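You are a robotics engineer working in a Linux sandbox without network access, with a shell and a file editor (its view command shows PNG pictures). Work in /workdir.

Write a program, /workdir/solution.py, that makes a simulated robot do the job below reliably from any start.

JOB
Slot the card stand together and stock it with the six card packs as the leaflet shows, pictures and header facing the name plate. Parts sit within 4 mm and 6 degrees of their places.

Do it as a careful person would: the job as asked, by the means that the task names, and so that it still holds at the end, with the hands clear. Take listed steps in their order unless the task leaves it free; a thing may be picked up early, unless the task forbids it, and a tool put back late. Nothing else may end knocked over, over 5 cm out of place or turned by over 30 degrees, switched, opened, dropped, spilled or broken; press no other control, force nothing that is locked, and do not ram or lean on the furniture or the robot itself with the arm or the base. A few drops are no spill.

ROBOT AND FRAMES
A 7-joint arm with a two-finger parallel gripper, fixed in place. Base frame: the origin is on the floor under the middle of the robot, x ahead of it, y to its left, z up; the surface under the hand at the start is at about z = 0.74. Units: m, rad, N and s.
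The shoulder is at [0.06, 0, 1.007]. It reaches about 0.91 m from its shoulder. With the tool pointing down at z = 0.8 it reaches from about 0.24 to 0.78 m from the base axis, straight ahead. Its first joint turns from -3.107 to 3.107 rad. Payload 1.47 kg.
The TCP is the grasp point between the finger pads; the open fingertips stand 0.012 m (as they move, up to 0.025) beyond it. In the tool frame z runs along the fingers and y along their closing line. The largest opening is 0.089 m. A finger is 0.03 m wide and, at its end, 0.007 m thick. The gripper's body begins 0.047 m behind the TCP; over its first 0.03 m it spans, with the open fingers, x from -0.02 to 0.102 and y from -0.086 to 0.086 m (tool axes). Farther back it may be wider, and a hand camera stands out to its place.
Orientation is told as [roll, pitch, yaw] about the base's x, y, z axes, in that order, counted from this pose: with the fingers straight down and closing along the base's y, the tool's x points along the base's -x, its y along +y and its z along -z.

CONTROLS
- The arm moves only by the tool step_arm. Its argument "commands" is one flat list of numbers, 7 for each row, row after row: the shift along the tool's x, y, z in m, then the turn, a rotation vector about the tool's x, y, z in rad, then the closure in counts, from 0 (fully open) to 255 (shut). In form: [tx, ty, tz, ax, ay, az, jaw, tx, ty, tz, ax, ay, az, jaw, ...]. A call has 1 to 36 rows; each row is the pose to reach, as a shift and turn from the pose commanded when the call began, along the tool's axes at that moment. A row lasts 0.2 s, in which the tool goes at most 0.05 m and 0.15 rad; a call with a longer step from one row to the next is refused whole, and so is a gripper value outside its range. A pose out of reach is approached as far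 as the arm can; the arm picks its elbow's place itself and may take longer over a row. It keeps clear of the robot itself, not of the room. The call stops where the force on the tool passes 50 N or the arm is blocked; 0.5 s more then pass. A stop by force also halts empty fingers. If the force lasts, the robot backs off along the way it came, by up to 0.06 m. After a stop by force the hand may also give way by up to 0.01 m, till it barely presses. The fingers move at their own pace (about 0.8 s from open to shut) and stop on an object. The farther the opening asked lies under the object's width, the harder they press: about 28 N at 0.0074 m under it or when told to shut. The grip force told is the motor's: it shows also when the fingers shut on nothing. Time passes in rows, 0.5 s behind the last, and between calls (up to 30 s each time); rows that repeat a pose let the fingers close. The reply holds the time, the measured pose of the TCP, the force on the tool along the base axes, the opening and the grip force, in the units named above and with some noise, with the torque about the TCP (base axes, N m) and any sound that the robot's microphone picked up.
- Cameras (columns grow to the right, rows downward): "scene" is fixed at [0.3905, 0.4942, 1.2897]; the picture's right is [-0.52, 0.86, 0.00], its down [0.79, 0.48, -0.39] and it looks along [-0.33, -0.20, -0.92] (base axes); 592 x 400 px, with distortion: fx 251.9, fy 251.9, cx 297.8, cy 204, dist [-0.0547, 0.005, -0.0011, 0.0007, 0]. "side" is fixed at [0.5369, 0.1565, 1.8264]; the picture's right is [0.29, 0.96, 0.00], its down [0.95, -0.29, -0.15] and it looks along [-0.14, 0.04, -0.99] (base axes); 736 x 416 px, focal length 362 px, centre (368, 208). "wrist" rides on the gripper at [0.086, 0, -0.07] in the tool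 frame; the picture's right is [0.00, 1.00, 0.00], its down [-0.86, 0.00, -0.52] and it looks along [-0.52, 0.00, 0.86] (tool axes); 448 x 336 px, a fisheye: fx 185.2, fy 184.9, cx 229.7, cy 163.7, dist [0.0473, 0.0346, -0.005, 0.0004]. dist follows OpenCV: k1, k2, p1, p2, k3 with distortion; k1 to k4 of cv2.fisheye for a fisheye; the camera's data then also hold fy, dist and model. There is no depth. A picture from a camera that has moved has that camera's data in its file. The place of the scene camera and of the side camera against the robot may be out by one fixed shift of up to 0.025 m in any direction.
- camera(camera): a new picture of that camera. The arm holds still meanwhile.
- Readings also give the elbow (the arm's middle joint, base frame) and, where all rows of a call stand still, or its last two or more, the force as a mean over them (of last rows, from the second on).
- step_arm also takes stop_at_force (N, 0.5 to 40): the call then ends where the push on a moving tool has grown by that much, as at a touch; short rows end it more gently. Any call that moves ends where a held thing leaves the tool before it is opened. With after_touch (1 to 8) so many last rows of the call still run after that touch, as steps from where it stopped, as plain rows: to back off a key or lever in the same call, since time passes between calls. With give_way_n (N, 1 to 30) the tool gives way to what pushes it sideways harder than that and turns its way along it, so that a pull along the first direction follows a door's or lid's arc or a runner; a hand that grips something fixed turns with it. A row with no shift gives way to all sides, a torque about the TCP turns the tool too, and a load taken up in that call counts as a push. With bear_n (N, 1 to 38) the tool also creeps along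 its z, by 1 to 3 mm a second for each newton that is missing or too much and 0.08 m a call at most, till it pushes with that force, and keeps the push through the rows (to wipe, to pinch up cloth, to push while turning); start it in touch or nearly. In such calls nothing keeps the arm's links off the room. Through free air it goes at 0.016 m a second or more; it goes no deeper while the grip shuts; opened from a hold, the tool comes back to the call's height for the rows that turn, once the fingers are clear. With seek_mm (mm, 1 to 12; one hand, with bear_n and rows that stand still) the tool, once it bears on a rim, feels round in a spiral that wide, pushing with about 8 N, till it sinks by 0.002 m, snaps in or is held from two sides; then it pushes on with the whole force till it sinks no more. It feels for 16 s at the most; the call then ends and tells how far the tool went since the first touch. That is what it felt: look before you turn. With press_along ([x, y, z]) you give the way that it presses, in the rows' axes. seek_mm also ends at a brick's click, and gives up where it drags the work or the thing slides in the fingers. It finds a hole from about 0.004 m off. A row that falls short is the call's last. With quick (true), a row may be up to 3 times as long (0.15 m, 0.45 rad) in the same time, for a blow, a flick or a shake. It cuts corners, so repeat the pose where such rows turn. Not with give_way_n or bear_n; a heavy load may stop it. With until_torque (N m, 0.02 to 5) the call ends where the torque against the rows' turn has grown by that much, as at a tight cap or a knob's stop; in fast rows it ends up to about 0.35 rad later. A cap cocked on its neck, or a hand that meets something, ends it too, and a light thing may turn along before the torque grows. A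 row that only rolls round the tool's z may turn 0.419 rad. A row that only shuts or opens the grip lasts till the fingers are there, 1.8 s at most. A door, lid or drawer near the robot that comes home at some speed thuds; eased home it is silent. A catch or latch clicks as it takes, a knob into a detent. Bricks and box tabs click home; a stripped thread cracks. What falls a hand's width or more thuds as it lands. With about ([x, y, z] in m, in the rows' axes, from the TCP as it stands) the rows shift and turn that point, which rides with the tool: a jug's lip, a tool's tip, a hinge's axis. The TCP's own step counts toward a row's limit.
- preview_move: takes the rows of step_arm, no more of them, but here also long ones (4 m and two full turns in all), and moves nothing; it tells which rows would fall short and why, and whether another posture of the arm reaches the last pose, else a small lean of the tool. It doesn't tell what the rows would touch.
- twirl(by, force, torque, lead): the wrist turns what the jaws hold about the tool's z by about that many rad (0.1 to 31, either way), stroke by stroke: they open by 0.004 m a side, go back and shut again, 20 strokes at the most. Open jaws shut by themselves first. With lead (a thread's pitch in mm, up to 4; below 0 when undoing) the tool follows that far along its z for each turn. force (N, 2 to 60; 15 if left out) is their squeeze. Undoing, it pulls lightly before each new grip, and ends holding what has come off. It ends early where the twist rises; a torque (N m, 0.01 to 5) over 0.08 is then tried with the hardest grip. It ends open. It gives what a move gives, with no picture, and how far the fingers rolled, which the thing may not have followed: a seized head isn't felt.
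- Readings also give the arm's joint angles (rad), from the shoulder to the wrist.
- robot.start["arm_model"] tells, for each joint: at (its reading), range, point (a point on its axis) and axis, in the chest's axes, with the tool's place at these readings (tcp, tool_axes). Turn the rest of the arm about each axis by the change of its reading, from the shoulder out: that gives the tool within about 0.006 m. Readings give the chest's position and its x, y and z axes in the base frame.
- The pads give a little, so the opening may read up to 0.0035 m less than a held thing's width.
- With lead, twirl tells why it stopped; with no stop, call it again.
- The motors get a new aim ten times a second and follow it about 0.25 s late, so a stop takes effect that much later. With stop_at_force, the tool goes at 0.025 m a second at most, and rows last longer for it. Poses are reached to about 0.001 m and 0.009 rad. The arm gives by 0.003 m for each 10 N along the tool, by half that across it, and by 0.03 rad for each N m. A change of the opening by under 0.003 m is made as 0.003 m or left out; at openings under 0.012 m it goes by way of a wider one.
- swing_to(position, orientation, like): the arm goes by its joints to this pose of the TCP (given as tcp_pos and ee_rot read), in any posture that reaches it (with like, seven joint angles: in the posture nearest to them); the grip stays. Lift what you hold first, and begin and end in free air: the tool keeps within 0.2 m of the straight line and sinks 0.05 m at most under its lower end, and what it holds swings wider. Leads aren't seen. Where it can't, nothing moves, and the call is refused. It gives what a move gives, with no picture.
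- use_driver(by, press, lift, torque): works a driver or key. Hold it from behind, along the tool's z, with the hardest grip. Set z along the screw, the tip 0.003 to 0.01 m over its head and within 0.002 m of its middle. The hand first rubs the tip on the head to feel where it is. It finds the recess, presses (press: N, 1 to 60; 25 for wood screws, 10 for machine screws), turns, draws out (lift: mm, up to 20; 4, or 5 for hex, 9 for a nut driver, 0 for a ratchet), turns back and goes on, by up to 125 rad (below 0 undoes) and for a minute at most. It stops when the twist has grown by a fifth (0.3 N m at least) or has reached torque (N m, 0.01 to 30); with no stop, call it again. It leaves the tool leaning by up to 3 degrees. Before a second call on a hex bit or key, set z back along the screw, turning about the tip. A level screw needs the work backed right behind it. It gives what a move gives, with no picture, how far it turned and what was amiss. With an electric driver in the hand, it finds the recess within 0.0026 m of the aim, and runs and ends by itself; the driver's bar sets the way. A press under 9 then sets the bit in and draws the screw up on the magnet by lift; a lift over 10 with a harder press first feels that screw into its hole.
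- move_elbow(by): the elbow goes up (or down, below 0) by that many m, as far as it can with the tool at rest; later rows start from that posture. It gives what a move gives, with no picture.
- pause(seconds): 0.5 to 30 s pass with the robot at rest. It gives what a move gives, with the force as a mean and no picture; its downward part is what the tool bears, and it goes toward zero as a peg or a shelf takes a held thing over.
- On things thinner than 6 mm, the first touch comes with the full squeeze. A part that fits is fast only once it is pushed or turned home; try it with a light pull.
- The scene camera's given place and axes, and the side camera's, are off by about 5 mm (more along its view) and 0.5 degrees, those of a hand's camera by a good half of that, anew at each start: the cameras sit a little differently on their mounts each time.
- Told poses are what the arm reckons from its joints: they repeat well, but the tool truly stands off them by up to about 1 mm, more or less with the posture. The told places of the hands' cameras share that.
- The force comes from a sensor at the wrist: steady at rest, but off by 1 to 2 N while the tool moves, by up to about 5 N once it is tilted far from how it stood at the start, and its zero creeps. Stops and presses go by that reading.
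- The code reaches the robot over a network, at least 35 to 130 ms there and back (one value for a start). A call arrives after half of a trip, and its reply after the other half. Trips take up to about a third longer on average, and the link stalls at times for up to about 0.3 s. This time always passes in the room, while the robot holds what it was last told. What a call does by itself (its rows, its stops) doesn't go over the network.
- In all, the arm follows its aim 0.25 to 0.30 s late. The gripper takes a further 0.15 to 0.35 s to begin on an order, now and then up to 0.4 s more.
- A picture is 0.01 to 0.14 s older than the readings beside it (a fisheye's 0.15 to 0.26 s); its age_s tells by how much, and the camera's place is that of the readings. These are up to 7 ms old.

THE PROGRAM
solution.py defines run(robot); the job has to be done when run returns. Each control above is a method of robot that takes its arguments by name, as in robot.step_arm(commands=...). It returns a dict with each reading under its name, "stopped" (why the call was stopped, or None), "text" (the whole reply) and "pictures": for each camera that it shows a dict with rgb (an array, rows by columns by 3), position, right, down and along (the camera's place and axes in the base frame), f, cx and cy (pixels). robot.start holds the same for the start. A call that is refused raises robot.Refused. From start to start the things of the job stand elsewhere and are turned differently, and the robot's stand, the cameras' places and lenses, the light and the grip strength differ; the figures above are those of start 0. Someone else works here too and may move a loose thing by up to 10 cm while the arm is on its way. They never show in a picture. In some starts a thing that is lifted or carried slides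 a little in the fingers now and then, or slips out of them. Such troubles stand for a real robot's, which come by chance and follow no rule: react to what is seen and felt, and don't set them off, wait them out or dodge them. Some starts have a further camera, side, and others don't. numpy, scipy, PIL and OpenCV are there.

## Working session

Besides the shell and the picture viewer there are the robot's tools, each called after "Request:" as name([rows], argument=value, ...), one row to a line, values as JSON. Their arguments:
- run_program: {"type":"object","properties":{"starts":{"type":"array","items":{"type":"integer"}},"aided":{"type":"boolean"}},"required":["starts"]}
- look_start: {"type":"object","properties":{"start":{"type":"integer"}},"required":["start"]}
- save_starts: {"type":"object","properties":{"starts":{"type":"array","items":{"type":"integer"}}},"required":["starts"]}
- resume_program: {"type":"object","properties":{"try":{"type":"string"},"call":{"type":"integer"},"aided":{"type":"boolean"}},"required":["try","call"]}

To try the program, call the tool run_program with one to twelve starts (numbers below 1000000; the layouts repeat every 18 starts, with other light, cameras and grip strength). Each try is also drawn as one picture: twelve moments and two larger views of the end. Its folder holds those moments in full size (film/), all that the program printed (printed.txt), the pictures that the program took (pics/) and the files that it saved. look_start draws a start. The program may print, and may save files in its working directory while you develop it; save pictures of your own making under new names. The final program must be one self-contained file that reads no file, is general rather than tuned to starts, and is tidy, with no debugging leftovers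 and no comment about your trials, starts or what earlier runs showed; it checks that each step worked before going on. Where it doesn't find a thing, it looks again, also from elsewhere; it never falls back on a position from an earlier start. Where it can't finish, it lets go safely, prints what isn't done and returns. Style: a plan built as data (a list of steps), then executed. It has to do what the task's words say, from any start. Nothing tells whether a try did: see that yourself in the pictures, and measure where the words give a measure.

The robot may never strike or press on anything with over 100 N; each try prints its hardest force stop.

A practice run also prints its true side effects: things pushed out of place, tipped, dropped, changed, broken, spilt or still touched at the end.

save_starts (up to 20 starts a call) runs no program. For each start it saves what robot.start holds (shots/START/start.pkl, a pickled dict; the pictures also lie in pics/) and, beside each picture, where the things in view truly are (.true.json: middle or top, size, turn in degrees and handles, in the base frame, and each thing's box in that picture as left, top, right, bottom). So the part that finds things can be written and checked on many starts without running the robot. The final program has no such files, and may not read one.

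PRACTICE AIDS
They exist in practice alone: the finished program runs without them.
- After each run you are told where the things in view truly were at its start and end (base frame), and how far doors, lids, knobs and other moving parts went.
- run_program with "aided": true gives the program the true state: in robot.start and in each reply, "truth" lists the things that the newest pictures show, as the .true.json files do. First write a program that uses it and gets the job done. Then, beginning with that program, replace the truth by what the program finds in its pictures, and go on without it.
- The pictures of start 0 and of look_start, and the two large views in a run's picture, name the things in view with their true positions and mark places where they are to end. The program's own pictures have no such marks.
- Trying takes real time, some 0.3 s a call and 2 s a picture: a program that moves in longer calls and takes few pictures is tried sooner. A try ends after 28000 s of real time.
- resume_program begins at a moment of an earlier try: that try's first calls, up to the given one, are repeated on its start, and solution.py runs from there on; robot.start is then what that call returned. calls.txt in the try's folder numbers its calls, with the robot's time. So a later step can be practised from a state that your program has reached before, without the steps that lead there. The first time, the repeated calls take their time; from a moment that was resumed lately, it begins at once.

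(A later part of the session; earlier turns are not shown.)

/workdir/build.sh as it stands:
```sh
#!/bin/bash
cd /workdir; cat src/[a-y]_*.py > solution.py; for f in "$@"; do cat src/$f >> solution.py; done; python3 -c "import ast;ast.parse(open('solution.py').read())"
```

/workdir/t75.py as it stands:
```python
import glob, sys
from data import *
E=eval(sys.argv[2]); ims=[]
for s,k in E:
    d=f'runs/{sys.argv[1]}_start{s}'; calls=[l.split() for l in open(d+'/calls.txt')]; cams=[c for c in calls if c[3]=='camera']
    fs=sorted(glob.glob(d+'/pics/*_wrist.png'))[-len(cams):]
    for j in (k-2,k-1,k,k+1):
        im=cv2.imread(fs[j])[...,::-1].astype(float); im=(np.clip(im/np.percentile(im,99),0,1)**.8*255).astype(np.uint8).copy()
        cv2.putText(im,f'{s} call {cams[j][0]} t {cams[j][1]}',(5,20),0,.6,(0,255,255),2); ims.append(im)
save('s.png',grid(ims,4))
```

View /workdir/runs/047_start122/film.png

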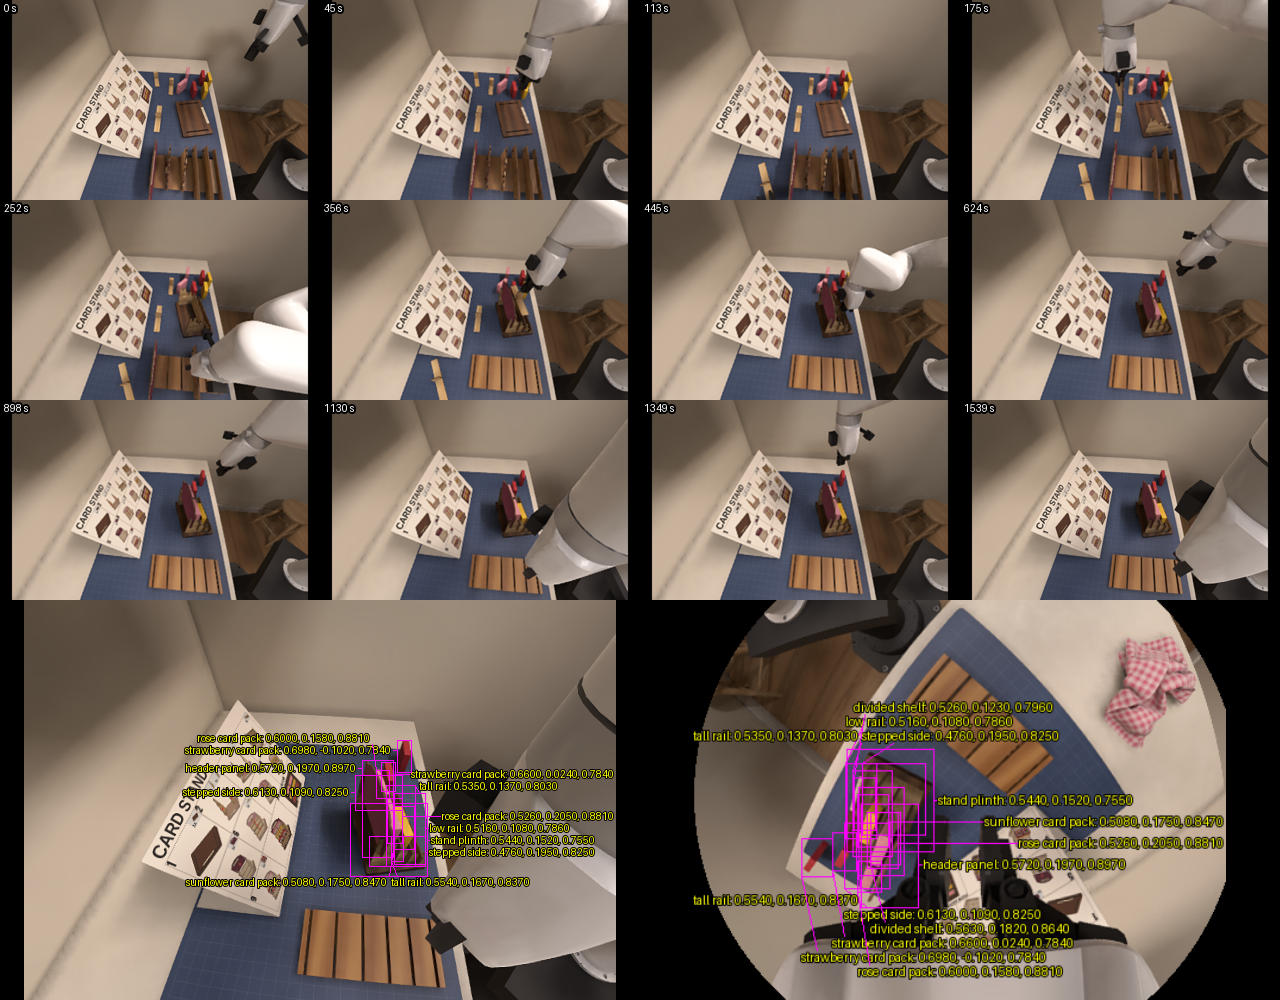

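View /workdir/runs/047_start123/film.png

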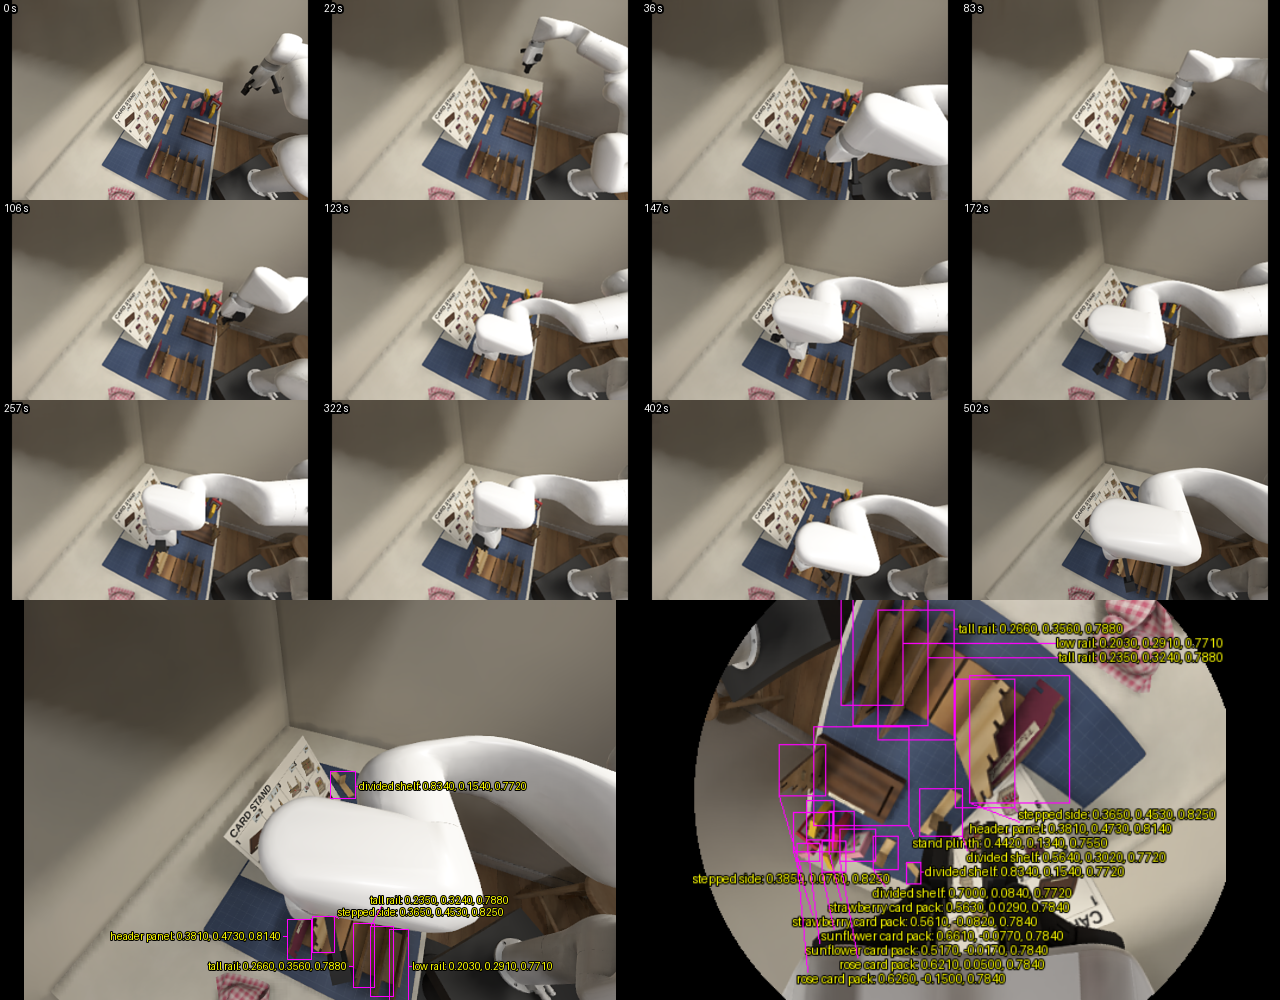

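```bash
cd /workdir && sed -n 262,292p runs/047_start122/calls.txt | tr '\n' ';'; echo; sed -n 44,62p runs/047_start123/calls.txt | tr '\n' ';'; python3 t75.py 047 "[(122,76),(122,79),(123,17),(123,21)]"; cat src/z_dev.py; cat data.py; cat mkresume.py; cat src/z_resume.py | cut -c1-300
```

```text
262 539.9 s step_arm;263 540.0 s camera;264 541.2 s step_arm;265 545.5 s step_arm;266 546.7 s step_arm;267 548.5 s step_arm;268 548.5 s camera;269 550.5 s step_arm;270 557.5 s step_arm;271 557.5 s camera;272 558.8 s step_arm;273 560.8 s step_arm;274 563.0 s step_arm;275 563.0 s camera;276 564.5 s step_arm;277 572.6 s step_arm;278 574.6 s step_arm;279 574.6 s camera;280 575.9 s step_arm;281 577.3 s step_arm;282 578.7 s step_arm;283 581.3 s step_arm;284 583.3 s step_arm;285 586.1 s step_arm;286 586.1 s camera;287 590.3 s step_arm;288 590.4 s camera;289 594.4 s step_arm;290 594.4 s camera;291 600.1 s step_arm;292 600.1 s camera;
44 123.1 s step_arm;45 124.0 s move_elbow;46 124.2 s camera;47 125.5 s step_arm;48 127.4 s step_arm;49 129.1 s step_arm;50 129.2 s camera;51 130.8 s step_arm;52 133.0 s step_arm;53 134.4 s step_arm;54 137.3 s step_arm;55 138.7 s step_arm;56 141.2 s step_arm;57 142.1 s move_elbow;58 142.2 s camera;59 146.5 s step_arm;60 146.6 s camera;61 150.9 s step_arm;62 151.0 s camera;

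import pickle, traceback, builtins, sys, time
DETAIL = []; EVENTS = []
def note(*a): DETAIL.append(' '.join(map(str, a)))
def event(*a): note('**', *a); EVENTS.append(' '.join(map(str, a)))
np.set_printoptions(suppress=True, precision=2, linewidth=200)
def fmt(T): v = untwist(T); return np.r_[v[:3]/MM, v[3:]/DEG].round(1)
f1 = lambda v: ' '.join(f'{x:.1f}' for x in v)
NAMES = {v: k for k, v in list(globals().items()) if isinstance(v, Shape)}
_find = find
def find(sights, family, things, hints=()):
    t = time.process_time(); r = _find(sights, family, things, hints); b = family[0]; v = sum(fit([s.picture for s in sights], family, things + family, {}).values())
    note('  find', b.name, r, len(sights), f'{share(v):.2f}/{v[1].sum():.0f} {time.process_time() - t:.0f}s', fmt(b.pose)); return r
Base = Worker
class Worker(Base):
    def __init__(self, robot):
        super().__init__(robot); self.log = []; globals()['W'] = self
        cam = robot.camera
        def camera(**k):
            r = cam(**k); self.raw = r; self.calls += 1; return r
        robot.camera = camera; self.calls = 0
        st = robot.step_arm; seen = set()
        def step_arm(**k):
            r = st(**k); self.calls += 1; lines = [x for x in r['text'].split('\n') if not any(x.startswith(y) for y in ('t:', 'tcp_pos', 'ee_rot', 'ft_force', 'mean force', 'wrist_t', 'width', 'grip_f', 'joint', 'elbow', 'chest'))]
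            key = ''.join(c for c in ' '.join(lines) if not c.isdigit())
            if key not in seen or 'heard' in key: seen.add(key); note('  >>', r['t'], lines, r['stopped'])
            return r
        robot.step_arm = step_arm
        feel = self.arm.feel
        def feel2(pose, *a):
            r = feel(pose, *a); note('  feel', r, f1(fmt(inverse(pose) @ self.arm.tool)), '|', f1(self.arm.reading['ft_force'])); return r
        self.arm.feel = feel2
    def state(self):
        return [dict(name=b.name, shape=NAMES[b.shape], pose=b.pose, held=b is self.held, placed=b in self.placed.values(), parent=b.parent and b.parent.name) for b in self.things]
    def look(self):
        p = super().look(); self.pic = p; self.told = p.hand.pose; self.locals = {b: b.local for b in self.things}
        f = sys._getframe(1); names = []
        while f: names.append(f.f_code.co_name); f = f.f_back
        tag = next(n for n in names if n in ('survey', 'take_stock', 'measure_load', 'take', 'put', 'push'))
        self.log.append(dict(tag=tag, pic=self.raw['pictures']['wrist'], width=p.width, q=self.arm.reading['joint angles'], t=self.arm.reading['t'], truth=self.raw.get('truth'), before=self.state(), mount=self.mount.local, white=self.white)); p.entry = self.log[-1]
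        return p
    def measure(self, free):
        picture, found = super().measure(free); body = list(free)[-1]; l = self.log[-1]
        l.update(after=self.state(), name=body.name, index=self.things.index(body), hand=picture.hand.pose)
        out = f"{share(found[body]):.2f}/{found[body][1].sum():.0f} d[{f1(fmt(inverse(self.locals[body]) @ body.local))}] hand[{f1(fmt(inverse(self.told) @ picture.hand.pose)[:3])}]"
        out += ' ' + ','.join(f'{b.name}:{share(v):.2f}' for b, v in found.items() if b is not body and amiss(v, .6))
        note(len(self.log) - 1, f"t{self.arm.reading['t']:.0f}", l['tag'], body.name, out)
        return picture, found
    def measure_load(self):
        super().measure_load(); d = fmt(inverse(self.locals[self.held]) @ self.held.local); e = inverse(self.pic.hand.pose) @ self.pic.entry['after'][self.pic.entry['index']]['pose']
        if apart(e, self.held.local)[0] > 1e-6: event('swung', self.held.name, f1(d))
    def adjust(self, pictures, mount=False):
        found = super().adjust(pictures, mount)
        for p in pictures: p.entry.update(hand=p.hand.pose, mount=self.mount.local, after=self.state())
        note('adjust', len(pictures), f'#{len(self.log)}', f1(fmt(inverse(CAMERA) @ self.mount.local)), ' '.join(f'{b.name[:4]}:{share(v):.2f}' for b, v in found.items())); return found
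    def lose(self, body): event('lose', body.name); super().lose(body)
    def read(self, pictures, body):
        r = super().read(pictures, body)
        if r: (event if self.log[-1]['tag'] != 'survey' else note)('read turned', body.name)
        return r
    def shift_part(self, body, grip, goal, step):
        T = body.pose @ GRIPS[body.shape][0][grip]
        (note if step else event)('move', body.name, 'final' if step else 'aside', f'w{GRIPS[body.shape][1][grip] * 1000:.0f} lean {lean_of(T) / DEG:.0f}>{lean_of(goal.tools[grip]) / DEG:.0f}')
        super().shift_part(body, grip, goal, step)
    def push(self, body, first, last):
        event('push', body.name, f1((last - first)[:2, 3] / MM)); super().push(body, first, last)
    def review(self, pictures, steps):
        n = len(self.redone); super().review(pictures, steps)
        if len(steps) == 1 or len(self.redone) > n: event('review', steps[0] and steps[0].part, 'redo', [s.part for s in self.redone[n:]])
    def free_hand(self):
        e = sys._getframe(1).f_locals.get('last')
        if e: event(f"t{self.arm.reading['t']:.0f} #{len(self.log)} TROUBLE", e, self.held and self.held.name, f'z{self.arm.tool[2, 3]:.3f}'); note('   at', [f.name for f in traceback.extract_tb(e.__traceback__)])
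        super().free_hand()
_run = run
def run(robot):
    try: _run(robot)
    except Exception: print(traceback.format_exc()[-900:])
    finally:
        err = [np.abs(fmt(inverse(W.place(s)) @ b.pose)[:3]).max() for s, b in W.placed.items()]
        for s, b in W.placed.items(): note('final', s.part, fmt(inverse(W.place(s)) @ b.pose))
        print('; '.join(EVENTS)[:1500], '| worst', max(err or [0]))
        pickle.dump(W.log, open('log.pkl', 'wb')); open('detail.txt', 'w').write('\n'.join(DETAIL))
from dev import *
import os
def logs():
    out=[]
    for f in sorted(glob.glob('/workdir/runs/0*/log.pkl')):
        n=os.path.basename(os.path.dirname(f))
        if int(n[:3])>=14: out.append(n)
    return out
def log(n): return pickle.load(open(f'/workdir/runs/{n}/log.pkl','rb'))
def survey_of(n):
    L=[l for l in log(n)[:35] if l["tag"]=="survey" and "after" in l]; return L
# usage: mkresume.py RUN LOGINDEX  -> src/z_resume.py
from data import *
n,i=sys.argv[1],int(sys.argv[2]); L=log(n); l=L[i]; st=l.get('after') or l['before']
white=next(x['white'] for x in L if x['white'] is not None)
data=dict(state=[{**s,'pose':s['pose'].tolist()} for s in st],mount=l['mount'].tolist(),white=white.tolist())
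open('src/z_resume.py','w').write(f'''
STATE = {data!r}
Resumed = Worker
class Worker(Resumed):
    def survey(self):
        self.things = [Body(s['name'], globals()[s['shape']], np.array(s['pose'])) for s in STATE['state']]
        self.bench = self.things[0]; self.rack, self.plinth = (next(b for b in self.things if b.name == k) for k in ('rack', 'plinth'))
        self.mount.local, self.white = np.array(STATE['mount']), np.array(STATE['white'])
        for s, b in zip(STATE['state'], self.things):
            if s['parent'] == 'rack': b.put(b.pose, self.rack)
        for st in FITTINGS:
            for s, b in zip(STATE['state'], self.things):
                if s['placed'] and b.name == st.part and self.in_place(st, b, .01, .2): self.placed[st] = b; b.put(b.pose, self.plinth)
        self.arm.open_to(self.arm.width)
    def gather(self): pass
''')
t=l['t']; print([x for x in open(f'runs/{n}/calls.txt') if 'camera' in x and abs(float(x.split()[1])-t)<.5])

STATE = {'state': [{'name': 'bench', 'shape': 'BENCH', 'pose': [[0.7155647037211732, 0.6985464585755411, 3.1999006618637524e-10, 0.6189958148460676], [-0.6985464585755407, 0.7155647037211733, 6.895784037336289e-10, 0.29371987107180925], [2.527289549339354e-10, -7.169658936740189e-10, 0.9999999999999
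Resumed = Worker
class Worker(Resumed):
    def survey(self):
        self.things = [Body(s['name'], globals()[s['shape']], np.array(s['pose'])) for s in STATE['state']]
        self.bench = self.things[0]; self.rack, self.plinth = (next(b for b in self.things if b.name == k) for k in ('rack', 'plinth'))
        self.mount.local, self.white = np.array(STATE['mount']), np.array(STATE['white'])
        for s, b in zip(STATE['state'], self.things):
            if s['parent'] == 'rack': b.put(b.pose, self.rack)
        for st in FITTINGS:
            for s, b in zip(STATE['state'], self.things):
                if s['placed'] and b.name == st.part and self.in_place(st, b, .01, .2): self.placed[st] = b; b.put(b.pose, self.plinth)
        self.arm.open_to(self.arm.width)
    def gather(self): pass
```

View /workdir/v/s.png

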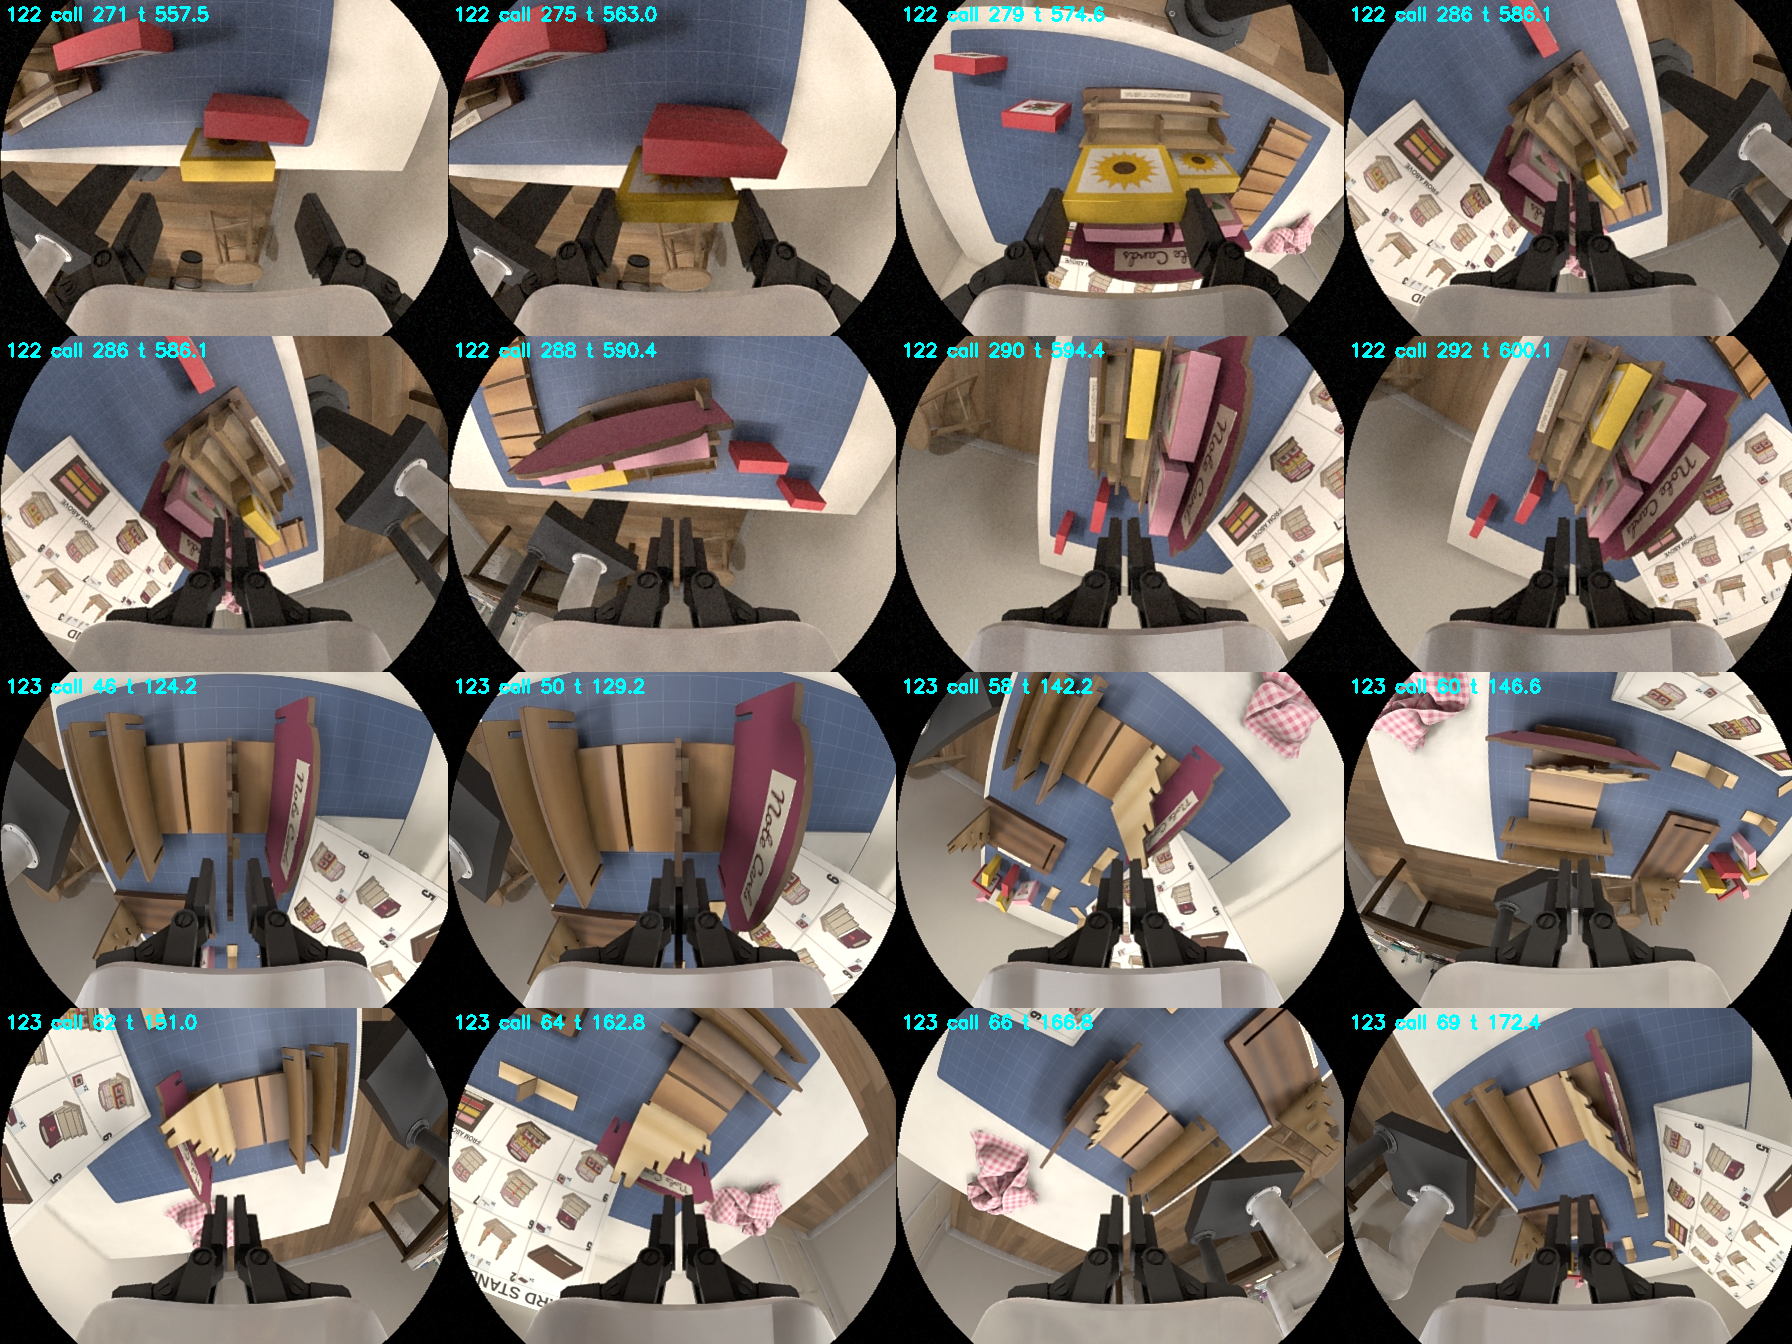

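```bash
cd /workdir && ./build.sh z_dev.py; cat t40.py; cat t42.py; cat t34.py | head -60
```

```text
from data import *
def state(n,i,key='before'):
    L=log(n); w=Worker.__new__(Worker); w.things=bodies_of(L[i],key); w.bench=w.things[0]; w.rack=[b for b in w.things if b.name=='rack'][0]; w.plinth=[b for b in w.things if b.name=='plinth'][0]; w.placed={}; w.missing=[]; w.held=None; w.failed=[]
    for s,b in zip(L[i][key],w.things):
        if s['parent']=='rack': b.put(b.pose,w.rack)
    for st in FITTINGS:
        for s,b in zip(L[i][key],w.things):
            if s['placed'] and b.name==st.part and w.in_place(st,b,.01,.2): w.placed[st]=b; b.put(b.pose,w.plinth)
    return w
if __name__=='__main__':
  for n,i in (('021_start28',19),):
    w=state(n,i); st=next(s for s in FITTINGS if s not in w.placed); print(st.part)
    for b in w.things:
        if b.name==st.part and b not in w.placed.values():
            sp=w.start(b); G=w.goals(st,sp.room); c,g,goal=best_grip(sp,G); print(c,g)
            for g in range(0,28):
                print(g,GRIPS[b.shape][2][g].round(1),sp.guess[g].round(1),round(sp.tightness(g),1),[(x.guess[g].round(1),round(x.tightness(g),1)) for x in G]) if g in(12,13,14,15) else 0
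from t40 import *
def look(items,s=2,nc=3,crop=(70,20,390,280),marks=True):
    ims=[]
    for n,i in items:
        l=log(n)[i]; B=[b for b in bodies_of(l) if b.shape is not BENCH] if marks else []
        im=overlay(pic_m(l),B,s=s,crop=crop).copy(); cv2.putText(im,f"{n} {i}",(5,25),0,.8,(0,255,255),2); ims.append(im)
    save('s.png',grid(ims,nc))
if __name__=='__main__': look(eval(sys.argv[1]))
# planner dry run for dropped parts
from t3 import world
from dev import *
import time
print({k:len(v[0]) for k,v in zip('l r low tall head shelf pack'.split(),GRIPS.values())})
def setup(i,upto):
    w=Worker.__new__(Worker); w.things,_=world(i); w.bench,_,w.rack=w.things[:3]; w.plinth=[b for b in w.things if b.name=='plinth'][0]; w.placed={}; w.failed=[]
    for st in FITTINGS[:upto]:
        b=[b for b in w.things if b.name==st.part and b not in w.placed.values()][0]; b.put(w.place(st),w.plinth); w.placed[st]=b
    return w
def enact(w,m,out):
    f,b,*a=m; L=lambda T:int(lean_of(T)/DEG+.5)
    if f.__name__=='push':
        first,last=a; d=(last-first)[:3,3]; pr=False; b.put(shift(*d-.008*unit(d)*(not pr))@b.pose); out.append(f'PUSH {pr} {d.round(2)} lean {L(first)} at {first[:3,3].round(3)}'); return
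    g,goal,fin=a
    out.append(f"{b.name[:3]} w{GRIPS[b.shape][1][g]*1000:.0f} {L(b.pose@GRIPS[b.shape][0][g])}>{L(goal.tools[g])}"+('' if fin else f' to {fmt(inverse(w.bench.pose)@goal.pose)[:2].round()}'))
    b.put(goal.pose,w.plinth if fin else None)
    if fin: w.placed[fin]=b
    return fin
def solve(w,st):
    out=[]
    for hop in range(10):
        m=next(filter(None,w.moves(st)),None)
        if m is None: return out+['FAIL']
        if enact(w,m,out): return out
    return out+['LOOP']
def gathered(w):
    out=[]
    def advance(*moves):
        for m in filter(None,itertools.chain(*moves)): enact(w,m,out); return True
    w.advance=advance; w.gather(); return out
if __name__=='__main__':
  rng=np.random.default_rng(int(sys.argv[1]))
  for j,k in enumerate(eval(sys.argv[2])):
    i=rng.integers(18); w=setup(i,k); st=FITTINGS[k]; b=[b for b in w.things if b.name==st.part and b not in w.placed.values()][0]
    room=w.room(b)
    for _ in range(1000):
        t=rng.random(); c=t*w.plinth.pose[:3,3]+(1-t)*b.pose[:3,3]+rng.normal(size=3)*.06
        lie=LIES[b.shape][rng.integers(1,3)]
        if b.shape is SHELF and rng.random()<.5: lie=turn(Y,147*DEG)
        T=flat(c[0],c[1],0,rng.random()*7)@lie@shift(*-b.shape.boxes[:,0].mean(0)); T=shift(z=MAT-lowest(T,b.shape.boxes))@T
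        if room.gap(shift(z=.003)@T,b.shape.boxes)>.002 and np.abs((inverse(w.bench.pose)@T)[:2,3]/(.39,.28)).max()<.9: break
    if len(sys.argv)>3 and j not in eval(sys.argv[3]): continue
    b.put(T); t=time.time(); print(i,st.part,fmt(inverse(w.bench.pose)@T)[:3].round(),(lie[2,:3]).round(1),solve(w,st),f'{time.time()-t:.0f}s',flush=True)
```

Request:
run_program(starts=[122,123], aided=true)

```text
start 122: the program ran to its end; ended at 789 s after 384 calls; force stops 0; side effects: none; picture: runs/048_start122/film.png
truly, at the start (base frame, m): stand plinth middle [0.544, 0.152, 0.755], turned -32.0 degrees; stepped side middle [0.392, 0.38, 0.824], turned -134.0 degrees; stepped side middle [0.435, 0.425, 0.824], turned -134.0 degrees; low rail middle [0.297, 0.282, 0.771], turned -44.0 degrees; tall rail middle [0.328, 0.314, 0.788], turned -44.0 degrees; tall rail middle [0.36, 0.347, 0.788], turned -44.0 degrees; header panel middle [0.47, 0.462, 0.814], turned -44.0 degrees; divided shelf middle [0.796, 0.08, 0.772], turned -44.0 degrees; strawberry card pack middle [0.66, 0.024, 0.784], turned -41.0 degrees; strawberry card pack middle [0.698, -0.102, 0.784], turned -48.0 degrees; divided shelf middle [0.916, 0.113, 0.772], turned -32.0 degrees; sunflower card pack middle [0.657, -0.115, 0.784], turned 137.0 degrees; sunflower card pack middle [0.615, -0.023, 0.784], turned -48.0 degrees; divided shelf middle [0.658, 0.296, 0.772], turned -44.0 degrees; rose card pack middle [0.726, 0.057, 0.784], turned 97.0 degrees; rose card pack middle [0.781, -0.048, 0.784], turned -51.0 degrees
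truly, at the end (base frame, m): stand plinth middle [0.544, 0.152, 0.755], turned -32.0 degrees; stepped side middle [0.476, 0.195, 0.825], turned -32.0 degrees; stepped side middle [0.613, 0.11, 0.825], turned -32.0 degrees; low rail middle [0.517, 0.108, 0.786], turned 148.0 degrees; tall rail middle [0.535, 0.138, 0.803], turned -32.0 degrees; tall rail middle [0.554, 0.168, 0.837], turned -32.0 degrees; header panel middle [0.573, 0.197, 0.897], turned -32.0 degrees; divided shelf middle [0.545, 0.153, 0.83], turned -32.0 degrees; strawberry card pack middle [0.489, 0.145, 0.813], turned -32.0 degrees; strawberry card pack middle [0.563, 0.1, 0.813], turned -32.0 degrees; divided shelf middle [0.564, 0.183, 0.864], turned -32.0 degrees; sunflower card pack middle [0.58, 0.126, 0.847], turned -32.0 degrees; sunflower card pack middle [0.507, 0.175, 0.847], turned -32.0 degrees; divided shelf middle [0.527, 0.123, 0.796], turned 148.0 degrees; rose card pack middle [0.526, 0.204, 0.881], turned -32.0 degrees; rose card pack middle [0.6, 0.16, 0.881], turned -32.0 degrees
The stand is built and stocked.
move shelf aside w29 lean 62>62; t535 #71 TROUBLE the part slipped out of the fingers sunflower pack z0.992; lose sunflower pack; t581 #77 TROUBLE the part slipped out of the fingers sunflower pack z0.959; lose sunflower pack; read turned sunflower pack; move sunflower pack aside w76 lean 44>62; review sunflower pack redo [] | worst 3.2

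start 123: the program ran to its end; ended at 629 s after 316 calls; force stops 0; side effects: none; picture: runs/048_start123/film.png
truly, at the start (base frame, m): stand plinth middle [0.442, 0.134, 0.755], turned 45.0 degrees; stepped side middle [0.299, 0.389, 0.824], turned -135.0 degrees; stepped side middle [0.342, 0.433, 0.824], turned -135.0 degrees; low rail middle [0.203, 0.292, 0.771], turned -45.0 degrees; tall rail middle [0.235, 0.324, 0.788], turned -45.0 degrees; tall rail middle [0.266, 0.356, 0.788], turned -45.0 degrees; header panel middle [0.379, 0.47, 0.814], turned -45.0 degrees; divided shelf middle [0.7, 0.084, 0.772], turned -45.0 degrees; strawberry card pack middle [0.563, 0.029, 0.784], turned -42.0 degrees; strawberry card pack middle [0.561, -0.082, 0.784], turned -157.0 degrees; divided shelf middle [0.834, 0.154, 0.772], turned 4.0 degrees; sunflower card pack middle [0.661, -0.077, 0.784], turned 155.0 degrees; sunflower card pack middle [0.517, -0.017, 0.784], turned -49.0 degrees; divided shelf middle [0.564, 0.302, 0.772], turned -45.0 degrees; rose card pack middle [0.621, 0.05, 0.784], turned -82.0 degrees; rose card pack middle [0.626, -0.15, 0.784], turned 103.0 degrees
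truly, at the end (base frame, m): stand plinth middle [0.442, 0.134, 0.755], turned 45.0 degrees; stepped side middle [0.385, 0.077, 0.825], turned 45.0 degrees; stepped side middle [0.5, 0.191, 0.825], turned 45.0 degrees; low rail middle [0.479, 0.097, 0.786], turned -135.0 degrees; tall rail middle [0.454, 0.122, 0.803], turned -135.0 degrees; tall rail middle [0.43, 0.146, 0.837], turned -135.0 degrees; header panel middle [0.405, 0.171, 0.897], turned 45.0 degrees; divided shelf middle [0.417, 0.159, 0.864], turned 45.0 degrees; strawberry card pack middle [0.436, 0.079, 0.813], turned 45.0 degrees; strawberry card pack middle [0.499, 0.139, 0.813], turned 45.0 degrees; divided shelf middle [0.467, 0.11, 0.796], turned -135.0 degrees; sunflower card pack middle [0.473, 0.165, 0.847], turned 45.0 degrees; sunflower card pack middle [0.412, 0.104, 0.847], turned 45.0 degrees; divided shelf middle [0.442, 0.135, 0.83], turned -135.0 degrees; rose card pack middle [0.449, 0.189, 0.881], turned 45.0 degrees; rose card pack middle [0.387, 0.128, 0.881], turned 45.0 degrees
The stand is built and stocked.
move shelf aside w29 lean 25>25 | worst 2.0
```

```bash
cd /workdir && grep -n "side" runs/048_start123/detail.txt | head -20; sed -n 1,14p runs/048_start123/detail.txt | cut -c1-220
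```

```text
15:move left side final w5 lean 0>0
16:11 t85 take left side 0.96/162 d[0.2 0.3 0.1 -0.1 -0.0 0.0] hand[1.1 -0.6 1.0] 
18:12 t90 take left side 0.92/104 d[0.2 -0.0 0.1 -0.0 -0.1 0.2] hand[1.0 -0.2 1.1] 
20:13 t102 measure_load left side 0.92/103 d[-0.2 -0.2 0.1 0.0 0.0 -0.1] hand[-0.4 0.2 0.2] 
23:14 t109 put left side 0.98/154 d[-0.2 -0.1 1.4 0.3 0.4 -0.2] hand[-0.5 0.8 0.2] 
24:move right side final w5 lean 0>0
25:15 t117 take right side 0.97/162 d[0.1 0.2 0.1 -0.2 0.1 0.2] hand[1.2 -0.8 0.8] 
27:16 t122 take right side 0.93/104 d[0.3 -0.1 -0.0 0.1 -0.1 0.2] hand[1.5 -0.4 1.3] 
29:17 t134 measure_load right side 0.96/102 d[-0.1 -0.2 -2.2 0.1 -0.0 -0.1] hand[-0.9 0.3 0.3] 
31:18 t141 put right side 0.97/154 d[-0.6 0.3 0.7 0.0 -0.1 -0.1] hand[-1.0 0.2 0.2] 
47:26 t204 put tall rail 0.98/132 d[-0.3 -0.2 -1.0 0.2 -0.1 -0.1] hand[-0.1 0.3 0.8] left side:0.87
86:** move shelf aside w29 lean 25>25
168:final left side [-0.2 -0.1  1.4  0.3  0.4 -0.2]
169:final right side [-0.6  0.3  0.7  0.  -0.1 -0.1]
  >> 2.0 [] None
  find rack True 7 0.95/1441 2s [201.9 290.8 746.    0.   -0.  -44.4]
  find plinth True 7 1.00/532 1s [440.9 133.4 764.   -0.   -0.   45.2]
adjust 10 #11 0.1 -0.1 -1.8 -0.0 0.0 0.1 rack:0.99 low :0.95 tall:0.93 tall:0.94 left:0.93 righ:0.94 head:0.95 plin:1.00
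  find strawberry pack True 10 0.96/460 2s [561.5  29.2 784.3  63.6 168.3  -0.1]
  find strawberry pack True 10 0.91/507 2s [560.  -82.7 785.3 176.4  35.2  -0. ]
  find sunflower pack True 10 0.98/363 2s [660.6 -77.4 784.5  -0.   -0.3 154.8]
  find sunflower pack True 10 0.98/483 2s [516.1 -17.4 784.6  -0.2  -0.5 -48.3]
  find rose pack True 10 0.99/494 2s [620.2  50.5 784.5   0.1  -0.3 -82.5]
  find rose pack True 10 0.97/288 2s [ 625.  -151.2  784.5   -0.8    0.1  102.3]
  find shelf True 10 0.97/391 2s [699.4  84.  747.   -0.4   0.1 -44.4]
  find shelf True 10 0.98/414 2s [562.3 302.4 747.3  -0.3   0.  135.5]
  find shelf True 10 0.97/275 2s [833.4 154.5 747.4   0.2   0.1   3.9]
adjust 10 #11 0.0 -0.4 -1.8 -0.0 0.0 0.1 rack:0.99 low :0.95 tall:0.94 tall:0.95 left:0.93 righ:0.94 head:0.95 plin:1.00 stra:0.97 stra:0.98 sunf:0.98 sunf:0.98 rose:0.99 rose:0.98 shel:0.97 shel:0.99 shel:0.98
```

```bash
cd /workdir && python3 mkresume.py 048_start123 15 && ./build.sh z_dev.py z_resume.py
```

```text
['47 117.3 s camera\n']
```

Request:
resume_program(try="047_start123", call=56, aided=true)

```text
start 123: the program ran to its end; ended at 1285 s after 466 calls; force stops 0; side effects: none; picture: runs/049_start123/film.png
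truly, at the start (base frame, m): stand plinth middle [0.442, 0.134, 0.755], turned 45.0 degrees; stepped side middle [0.299, 0.389, 0.824], turned -135.0 degrees; stepped side middle [0.342, 0.433, 0.824], turned -135.0 degrees; low rail middle [0.203, 0.292, 0.771], turned -45.0 degrees; tall rail middle [0.235, 0.324, 0.788], turned -45.0 degrees; tall rail middle [0.266, 0.356, 0.788], turned -45.0 degrees; header panel middle [0.379, 0.47, 0.814], turned -45.0 degrees; divided shelf middle [0.7, 0.084, 0.772], turned -45.0 degrees; strawberry card pack middle [0.563, 0.029, 0.784], turned -42.0 degrees; strawberry card pack middle [0.561, -0.082, 0.784], turned -157.0 degrees; divided shelf middle [0.834, 0.154, 0.772], turned 4.0 degrees; sunflower card pack middle [0.661, -0.077, 0.784], turned 155.0 degrees; sunflower card pack middle [0.517, -0.017, 0.784], turned -49.0 degrees; divided shelf middle [0.564, 0.302, 0.772], turned -45.0 degrees; rose card pack middle [0.621, 0.05, 0.784], turned -82.0 degrees; rose card pack middle [0.626, -0.15, 0.784], turned 103.0 degrees
truly, at the end (base frame, m): stand plinth middle [0.452, 0.13, 0.755], turned 41.0 degrees; stepped side middle [0.393, 0.079, 0.825], turned 41.0 degrees; stepped side middle [0.487, 0.115, 0.786], turned 78.0 degrees; low rail middle [0.119, 0.51, 0.746], turned 150.0 degrees; tall rail middle [0.353, 0.487, 0.767], turned -159.0 degrees; tall rail middle [0.265, 0.356, 0.748], turned -44.0 degrees; header panel middle [0.379, 0.434, 0.816], turned -159.0 degrees; divided shelf middle [0.7, 0.084, 0.772], turned -45.0 degrees; strawberry card pack middle [0.563, 0.029, 0.784], turned -42.0 degrees; strawberry card pack middle [0.561, -0.082, 0.784], turned -157.0 degrees; divided shelf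 middle [0.834, 0.154, 0.772], turned 4.0 degrees; sunflower card pack middle [0.661, -0.077, 0.784], turned 155.0 degrees; sunflower card pack middle [0.517, -0.017, 0.784], turned -49.0 degrees; divided shelf middle [0.564, 0.302, 0.772], turned -45.0 degrees; rose card pack middle [0.621, 0.05, 0.784], turned -82.0 degrees; rose card pack middle [0.626, -0.15, 0.784], turned 103.0 degrees
Stopped at: install low rail, because no low rail can be taken.
Not in place: low rail, tall rail, tall rail, header, shelf, shelf, shelf, rose pack, rose pack, sunflower pack, sunflower pack, strawberry pack, strawberry pack
lose right side; t148 #1 TROUBLE the right side is not where it was None z0.914; move header aside w5 lean 11>10; t265 #13 TROUBLE the fingers missed the right side right side z0.870; lose right side; push right side -54.5 19.8; lose right side; lose rack; move right side aside w42 lean 31>55; lose low rail; t443 #32 TROUBLE the low rail is not where it was None z0.850; lose header; lose rack; move low rail aside w38 lean 28>64; lose low rail; t583 #52 TROUBLE the low rail is not where it was None z0.830; t753 #73 TROUBLE a move stopped: it fell short low rail z0.871; lose low rail; lose sunflower pack; t980 #104 TROUBLE the low rail does not go in low rail z0.853; lose header; lose right side; t1031 #110 TROUBLE the right side is not where it was None z0.914; move right side aside w42 lean 35>55; lose header; t1109 #120 TROUBLE the header is not where it was None z0.888; lose tall rail; move right side aside w5 lean 5>0; t1219 #133 TROUBLE a move stopped: it fell short low rail z0.859; lose low rail; lose tall rail | worst 0.8
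```

```bash
cd /workdir && sed -n 1,75p runs/049_start123/detail.txt | cut -c1-230; python3 t42.py "[('049_start123',i) for i in (1,2,3,4,5,6,7,8,9,10,11,12)]"
```

```text
  >> 142.2 [] None
move right side final w5 lean 0>0
0 t148 take right side 0.28/157 d[-0.2 -0.0 -0.0 0.0 -0.4 0.1] hand[1.7 0.1 0.0] header:0.43
** lose right side
** t148 #1 TROUBLE the right side is not where it was None z0.914
   at ['attempt', 'install', 'advance', 'shift_part', 'shift_part', 'take', 'confirm']
  feel False 0.4 0.1 -0.0 0.1 -0.0 -0.1 | 0.1 0.3 0.7
adjust 3 #4 0.0 -0.4 -1.8 -0.0 0.0 0.1 rack:0.84 low :0.98 tall:0.96 tall:0.99 left:0.95 head:0.69 plin:0.99 stra:0.94 stra:0.80 sunf:0.90 sunf:0.94 rose:0.93 rose:0.91 shel:0.93 shel:0.97 shel:0.67
  find right side False 3 0.69/142 6s [ 298.   397.2  765.5   99.9   45.1 -103. ]
  find right side True 7 0.94/839 14s [ 340.3  428.4  761.3  -29.6  -12.9 -131.8]
adjust 7 #8 0.0 -0.4 -1.8 -0.0 0.0 0.1 rack:0.97 low :0.99 tall:0.98 tall:0.99 left:0.94 head:0.96 plin:0.99 stra:0.94 stra:0.80 sunf:0.90 sunf:0.94 rose:0.95 rose:0.91 shel:0.93 shel:0.97 shel:0.82 righ:0.97
** move header aside w5 lean 11>10
8 t229 take header 0.97/105 d[-0.1 0.1 -0.0 0.1 -0.2 -0.2] hand[-0.8 -0.2 0.3] 
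  feel False 0.3 0.1 0.3 -0.1 0.3 -0.1 | -0.1 0.6 0.6
9 t234 take header 0.90/57 d[-0.2 -0.1 -0.1 0.5 -0.1 0.5] hand[-1.0 0.2 0.9] 
  feel False -0.2 0.0 -0.1 0.0 0.2 -0.1 | 0.2 0.3 -0.7
10 t244 measure_load header 0.97/78 d[0.0 0.1 -0.2 -0.3 0.0 -0.4] hand[-1.1 -0.4 0.3] right side:0.44
  >> 247.7 ["stopped in row 7: the force on the tool changed by as much as was asked; the commanded pose now lies on the row's line, as far along as the tool got"] stopped in row 7: the force on the tool changed by as much as was 
  feel True 1.1 -0.3 -5.6 0.1 0.2 -0.0 | 0.3 0.0 0.9
11 t251 put header 0.98/116 d[0.6 -0.2 -0.5 -0.7 -0.0 -0.2] hand[-0.6 -0.2 0.4] right side:0.37
move right side final w5 lean 25>0
12 t260 take right side 0.57/114 d[2.7 -0.0 -0.1 -0.0 1.8 0.2] hand[1.5 0.2 0.6] 
  feel False 0.1 -0.8 -0.2 0.0 0.0 0.2 | 0.0 0.4 0.8
** t265 #13 TROUBLE the fingers missed the right side right side z0.870
   at ['attempt', 'install', 'advance', 'shift_part', 'shift_part', 'take']
** lose right side
  feel False -0.1 -0.3 -0.6 0.0 0.0 0.2 | -0.1 0.6 0.5
adjust 3 #16 0.0 -0.4 -1.8 -0.0 0.0 0.1 rack:0.60 low :0.95 tall:0.97 tall:0.99 left:0.90 head:0.97 plin:0.97 stra:0.92 stra:0.94 sunf:0.90 sunf:0.94 rose:0.95 rose:0.70 shel:0.88 shel:0.97 shel:0.90
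  find right side True 3 0.99/295 3s [ 339.2  430.7  770.3  -96.1  -32.7 -104.5]
adjust 3 #16 0.0 -0.4 -1.8 -0.0 0.0 0.1 rack:0.93 low :0.97 tall:0.97 tall:0.99 left:0.92 head:0.97 plin:0.97 stra:0.92 stra:0.94 sunf:0.90 sunf:0.94 rose:0.94 rose:0.70 shel:0.88 shel:0.96 shel:0.90 righ:0.99
** push right side -54.5 19.8
16 t318 push right side 0.98/186 d[0.3 -0.3 0.0 -0.1 -0.3 0.2] hand[0.4 0.3 0.4] 
  feel False 0.1 0.1 0.2 -0.1 0.0 -0.1 | 0.4 -0.2 0.7
  feel False 0.4 0.2 -0.6 -0.1 0.0 -0.2 | 0.2 0.1 0.7
** lose right side
adjust 3 #20 0.0 -0.4 -1.8 -0.0 0.0 0.1 rack:0.70 low :0.95 tall:0.98 tall:0.96 left:0.87 head:0.94 plin:0.98 stra:0.78 stra:0.00 sunf:0.00 sunf:0.91 rose:0.00 rose:0.00 shel:0.00 shel:0.96 shel:0.00
** lose rack
  find right side True 3 0.97/274 3s [ 312.   461.5  779.1 -114.4  -28.7 -102. ]
  find rack True 3 0.96/860 0s [202.5 290.8 746.   -0.    0.  -44.3]
adjust 3 #20 0.0 -0.4 -1.8 -0.0 0.0 0.1 left:0.89 head:0.94 plin:0.98 stra:0.76 stra:0.00 sunf:0.00 sunf:0.91 rose:0.00 rose:0.00 shel:0.00 shel:0.96 shel:0.00 righ:0.97 rack:0.98 low :0.96 tall:0.97 tall:0.95
** move right side aside w42 lean 31>55
20 t354 take right side 0.98/193 d[0.3 0.1 0.4 0.1 -0.2 -0.1] hand[-0.6 -0.1 0.3] 
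  feel False -0.0 0.1 0.2 0.0 -0.1 -0.0 | 0.1 0.6 0.3
21 t360 take right side 0.97/200 d[0.3 -0.4 0.2 0.1 -0.2 -1.2] hand[-0.3 -0.4 1.2] 
  feel False -0.1 -0.1 0.0 0.1 -0.0 -0.1 | 0.1 0.9 0.2
22 t370 measure_load right side 0.96/194 d[-0.1 0.8 0.2 0.2 -0.2 0.2] hand[0.3 -0.7 0.8] 
  feel True 3.5 0.2 -1.7 -0.3 0.5 0.0 | -0.2 0.5 0.9
23 t376 put right side 0.98/171 d[-4.4 -1.2 0.7 -0.1 -0.0 -3.9] hand[0.4 -0.7 1.1] 
move right side final w5 lean 60>30
24 t388 take right side 0.92/173 d[-0.6 -0.2 0.6 0.1 0.1 -0.7] hand[1.2 -0.1 1.5] 
  feel False -0.1 -0.0 0.4 0.3 0.2 0.2 | 0.1 0.5 1.2
25 t393 take right side 0.93/136 d[-0.1 -0.4 0.1 -0.1 0.1 -0.1] hand[1.0 0.1 1.3] 
  feel False 0.2 0.1 -0.2 -0.2 -0.1 -0.3 | 0.6 0.5 -5.0
26 t405 measure_load right side 0.86/135 d[-0.3 -0.1 -1.2 -0.0 0.1 -0.1] hand[0.0 0.1 -0.6] low rail:0.19,tall rail:0.09,tall rail:0.00
  feel True -5.6 0.2 -11.4 -0.2 -0.3 0.1 | 0.2 0.3 1.3
  feel True -4.8 -0.1 -9.0 0.1 0.1 0.1 | 0.4 0.3 1.3
27 t413 measure_load right side 0.87/135 d[0.1 -0.0 6.5 -0.1 -0.2 0.4] hand[0.5 0.3 -0.4] low rail:0.20,tall rail:0.05,tall rail:0.02
  feel True -6.4 0.3 -10.9 -0.1 0.0 -0.1 | -0.1 0.1 0.9
  feel True -4.7 -0.3 -8.5 -0.1 -0.1 -0.1 | -0.2 0.0 1.2
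28 t421 measure_load right side 0.83/135 d[-0.0 -0.0 6.7 -0.0 -0.0 0.1] hand[0.5 0.3 -0.5] low rail:0.24,tall rail:0.03,tall rail:0.00
  feel True -10.4 0.2 -18.4 -0.1 -0.2 -0.2 | 0.0 0.1 0.6
  feel True -0.1 -0.3 -0.8 -0.0 -0.4 0.2 | 0.0 0.2 1.0
29 t429 measure_load right side 0.86/136 d[-0.1 -1.1 2.3 0.1 0.0 0.1] hand[0.6 0.3 -0.4] low rail:0.20,tall rail:0.05,tall rail:0.03
  feel True -3.0 -0.1 -7.2 0.0 0.1 -0.2 | 0.9 -0.9 0.3
30 t436 put right side 0.94/172 d[-0.4 -0.1 1.1 0.3 -0.0 -0.0] hand[0.1 0.4 -0.6] rack:0.35,low rail:0.14,tall rail:0.02
move low rail final w5 lean 0>0
31 t443 take low rail 0.36/132 d[-0.2 -0.1 -0.0 0.1 -0.1 -0.2] hand[0.4 2.7 0.3] header:0.20,rack:0.09,tall rail:0.43,tall rail:0.32
** lose low rail
** t443 #32 TROUBLE the low rail is not where it was None z0.850
   at ['attempt', 'install', 'advance', 'shift_part', 'shift_part', 'take', 'confirm']
  feel False -0.3 -0.1 -0.8 0.0 -0.1 -0.1 | 0.2 0.2 0.5
adjust 3 #35 0.0 -0.4 -1.8 -0.0 0.0 0.1 left:0.93 head:0.35 plin:0.99 stra:0.91 stra:0.95 sunf:0.89 sunf:0.95 rose:0.80 rose:0.95 shel:0.60 shel:0.33 shel:0.00 righ:0.88 rack:0.31 tall:0.35 tall:0.31
** lose header
** lose rack
  find low rail True 3 0.83/103 5s [455.1 379.3 764.3 101.   16.5  17.3]
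```

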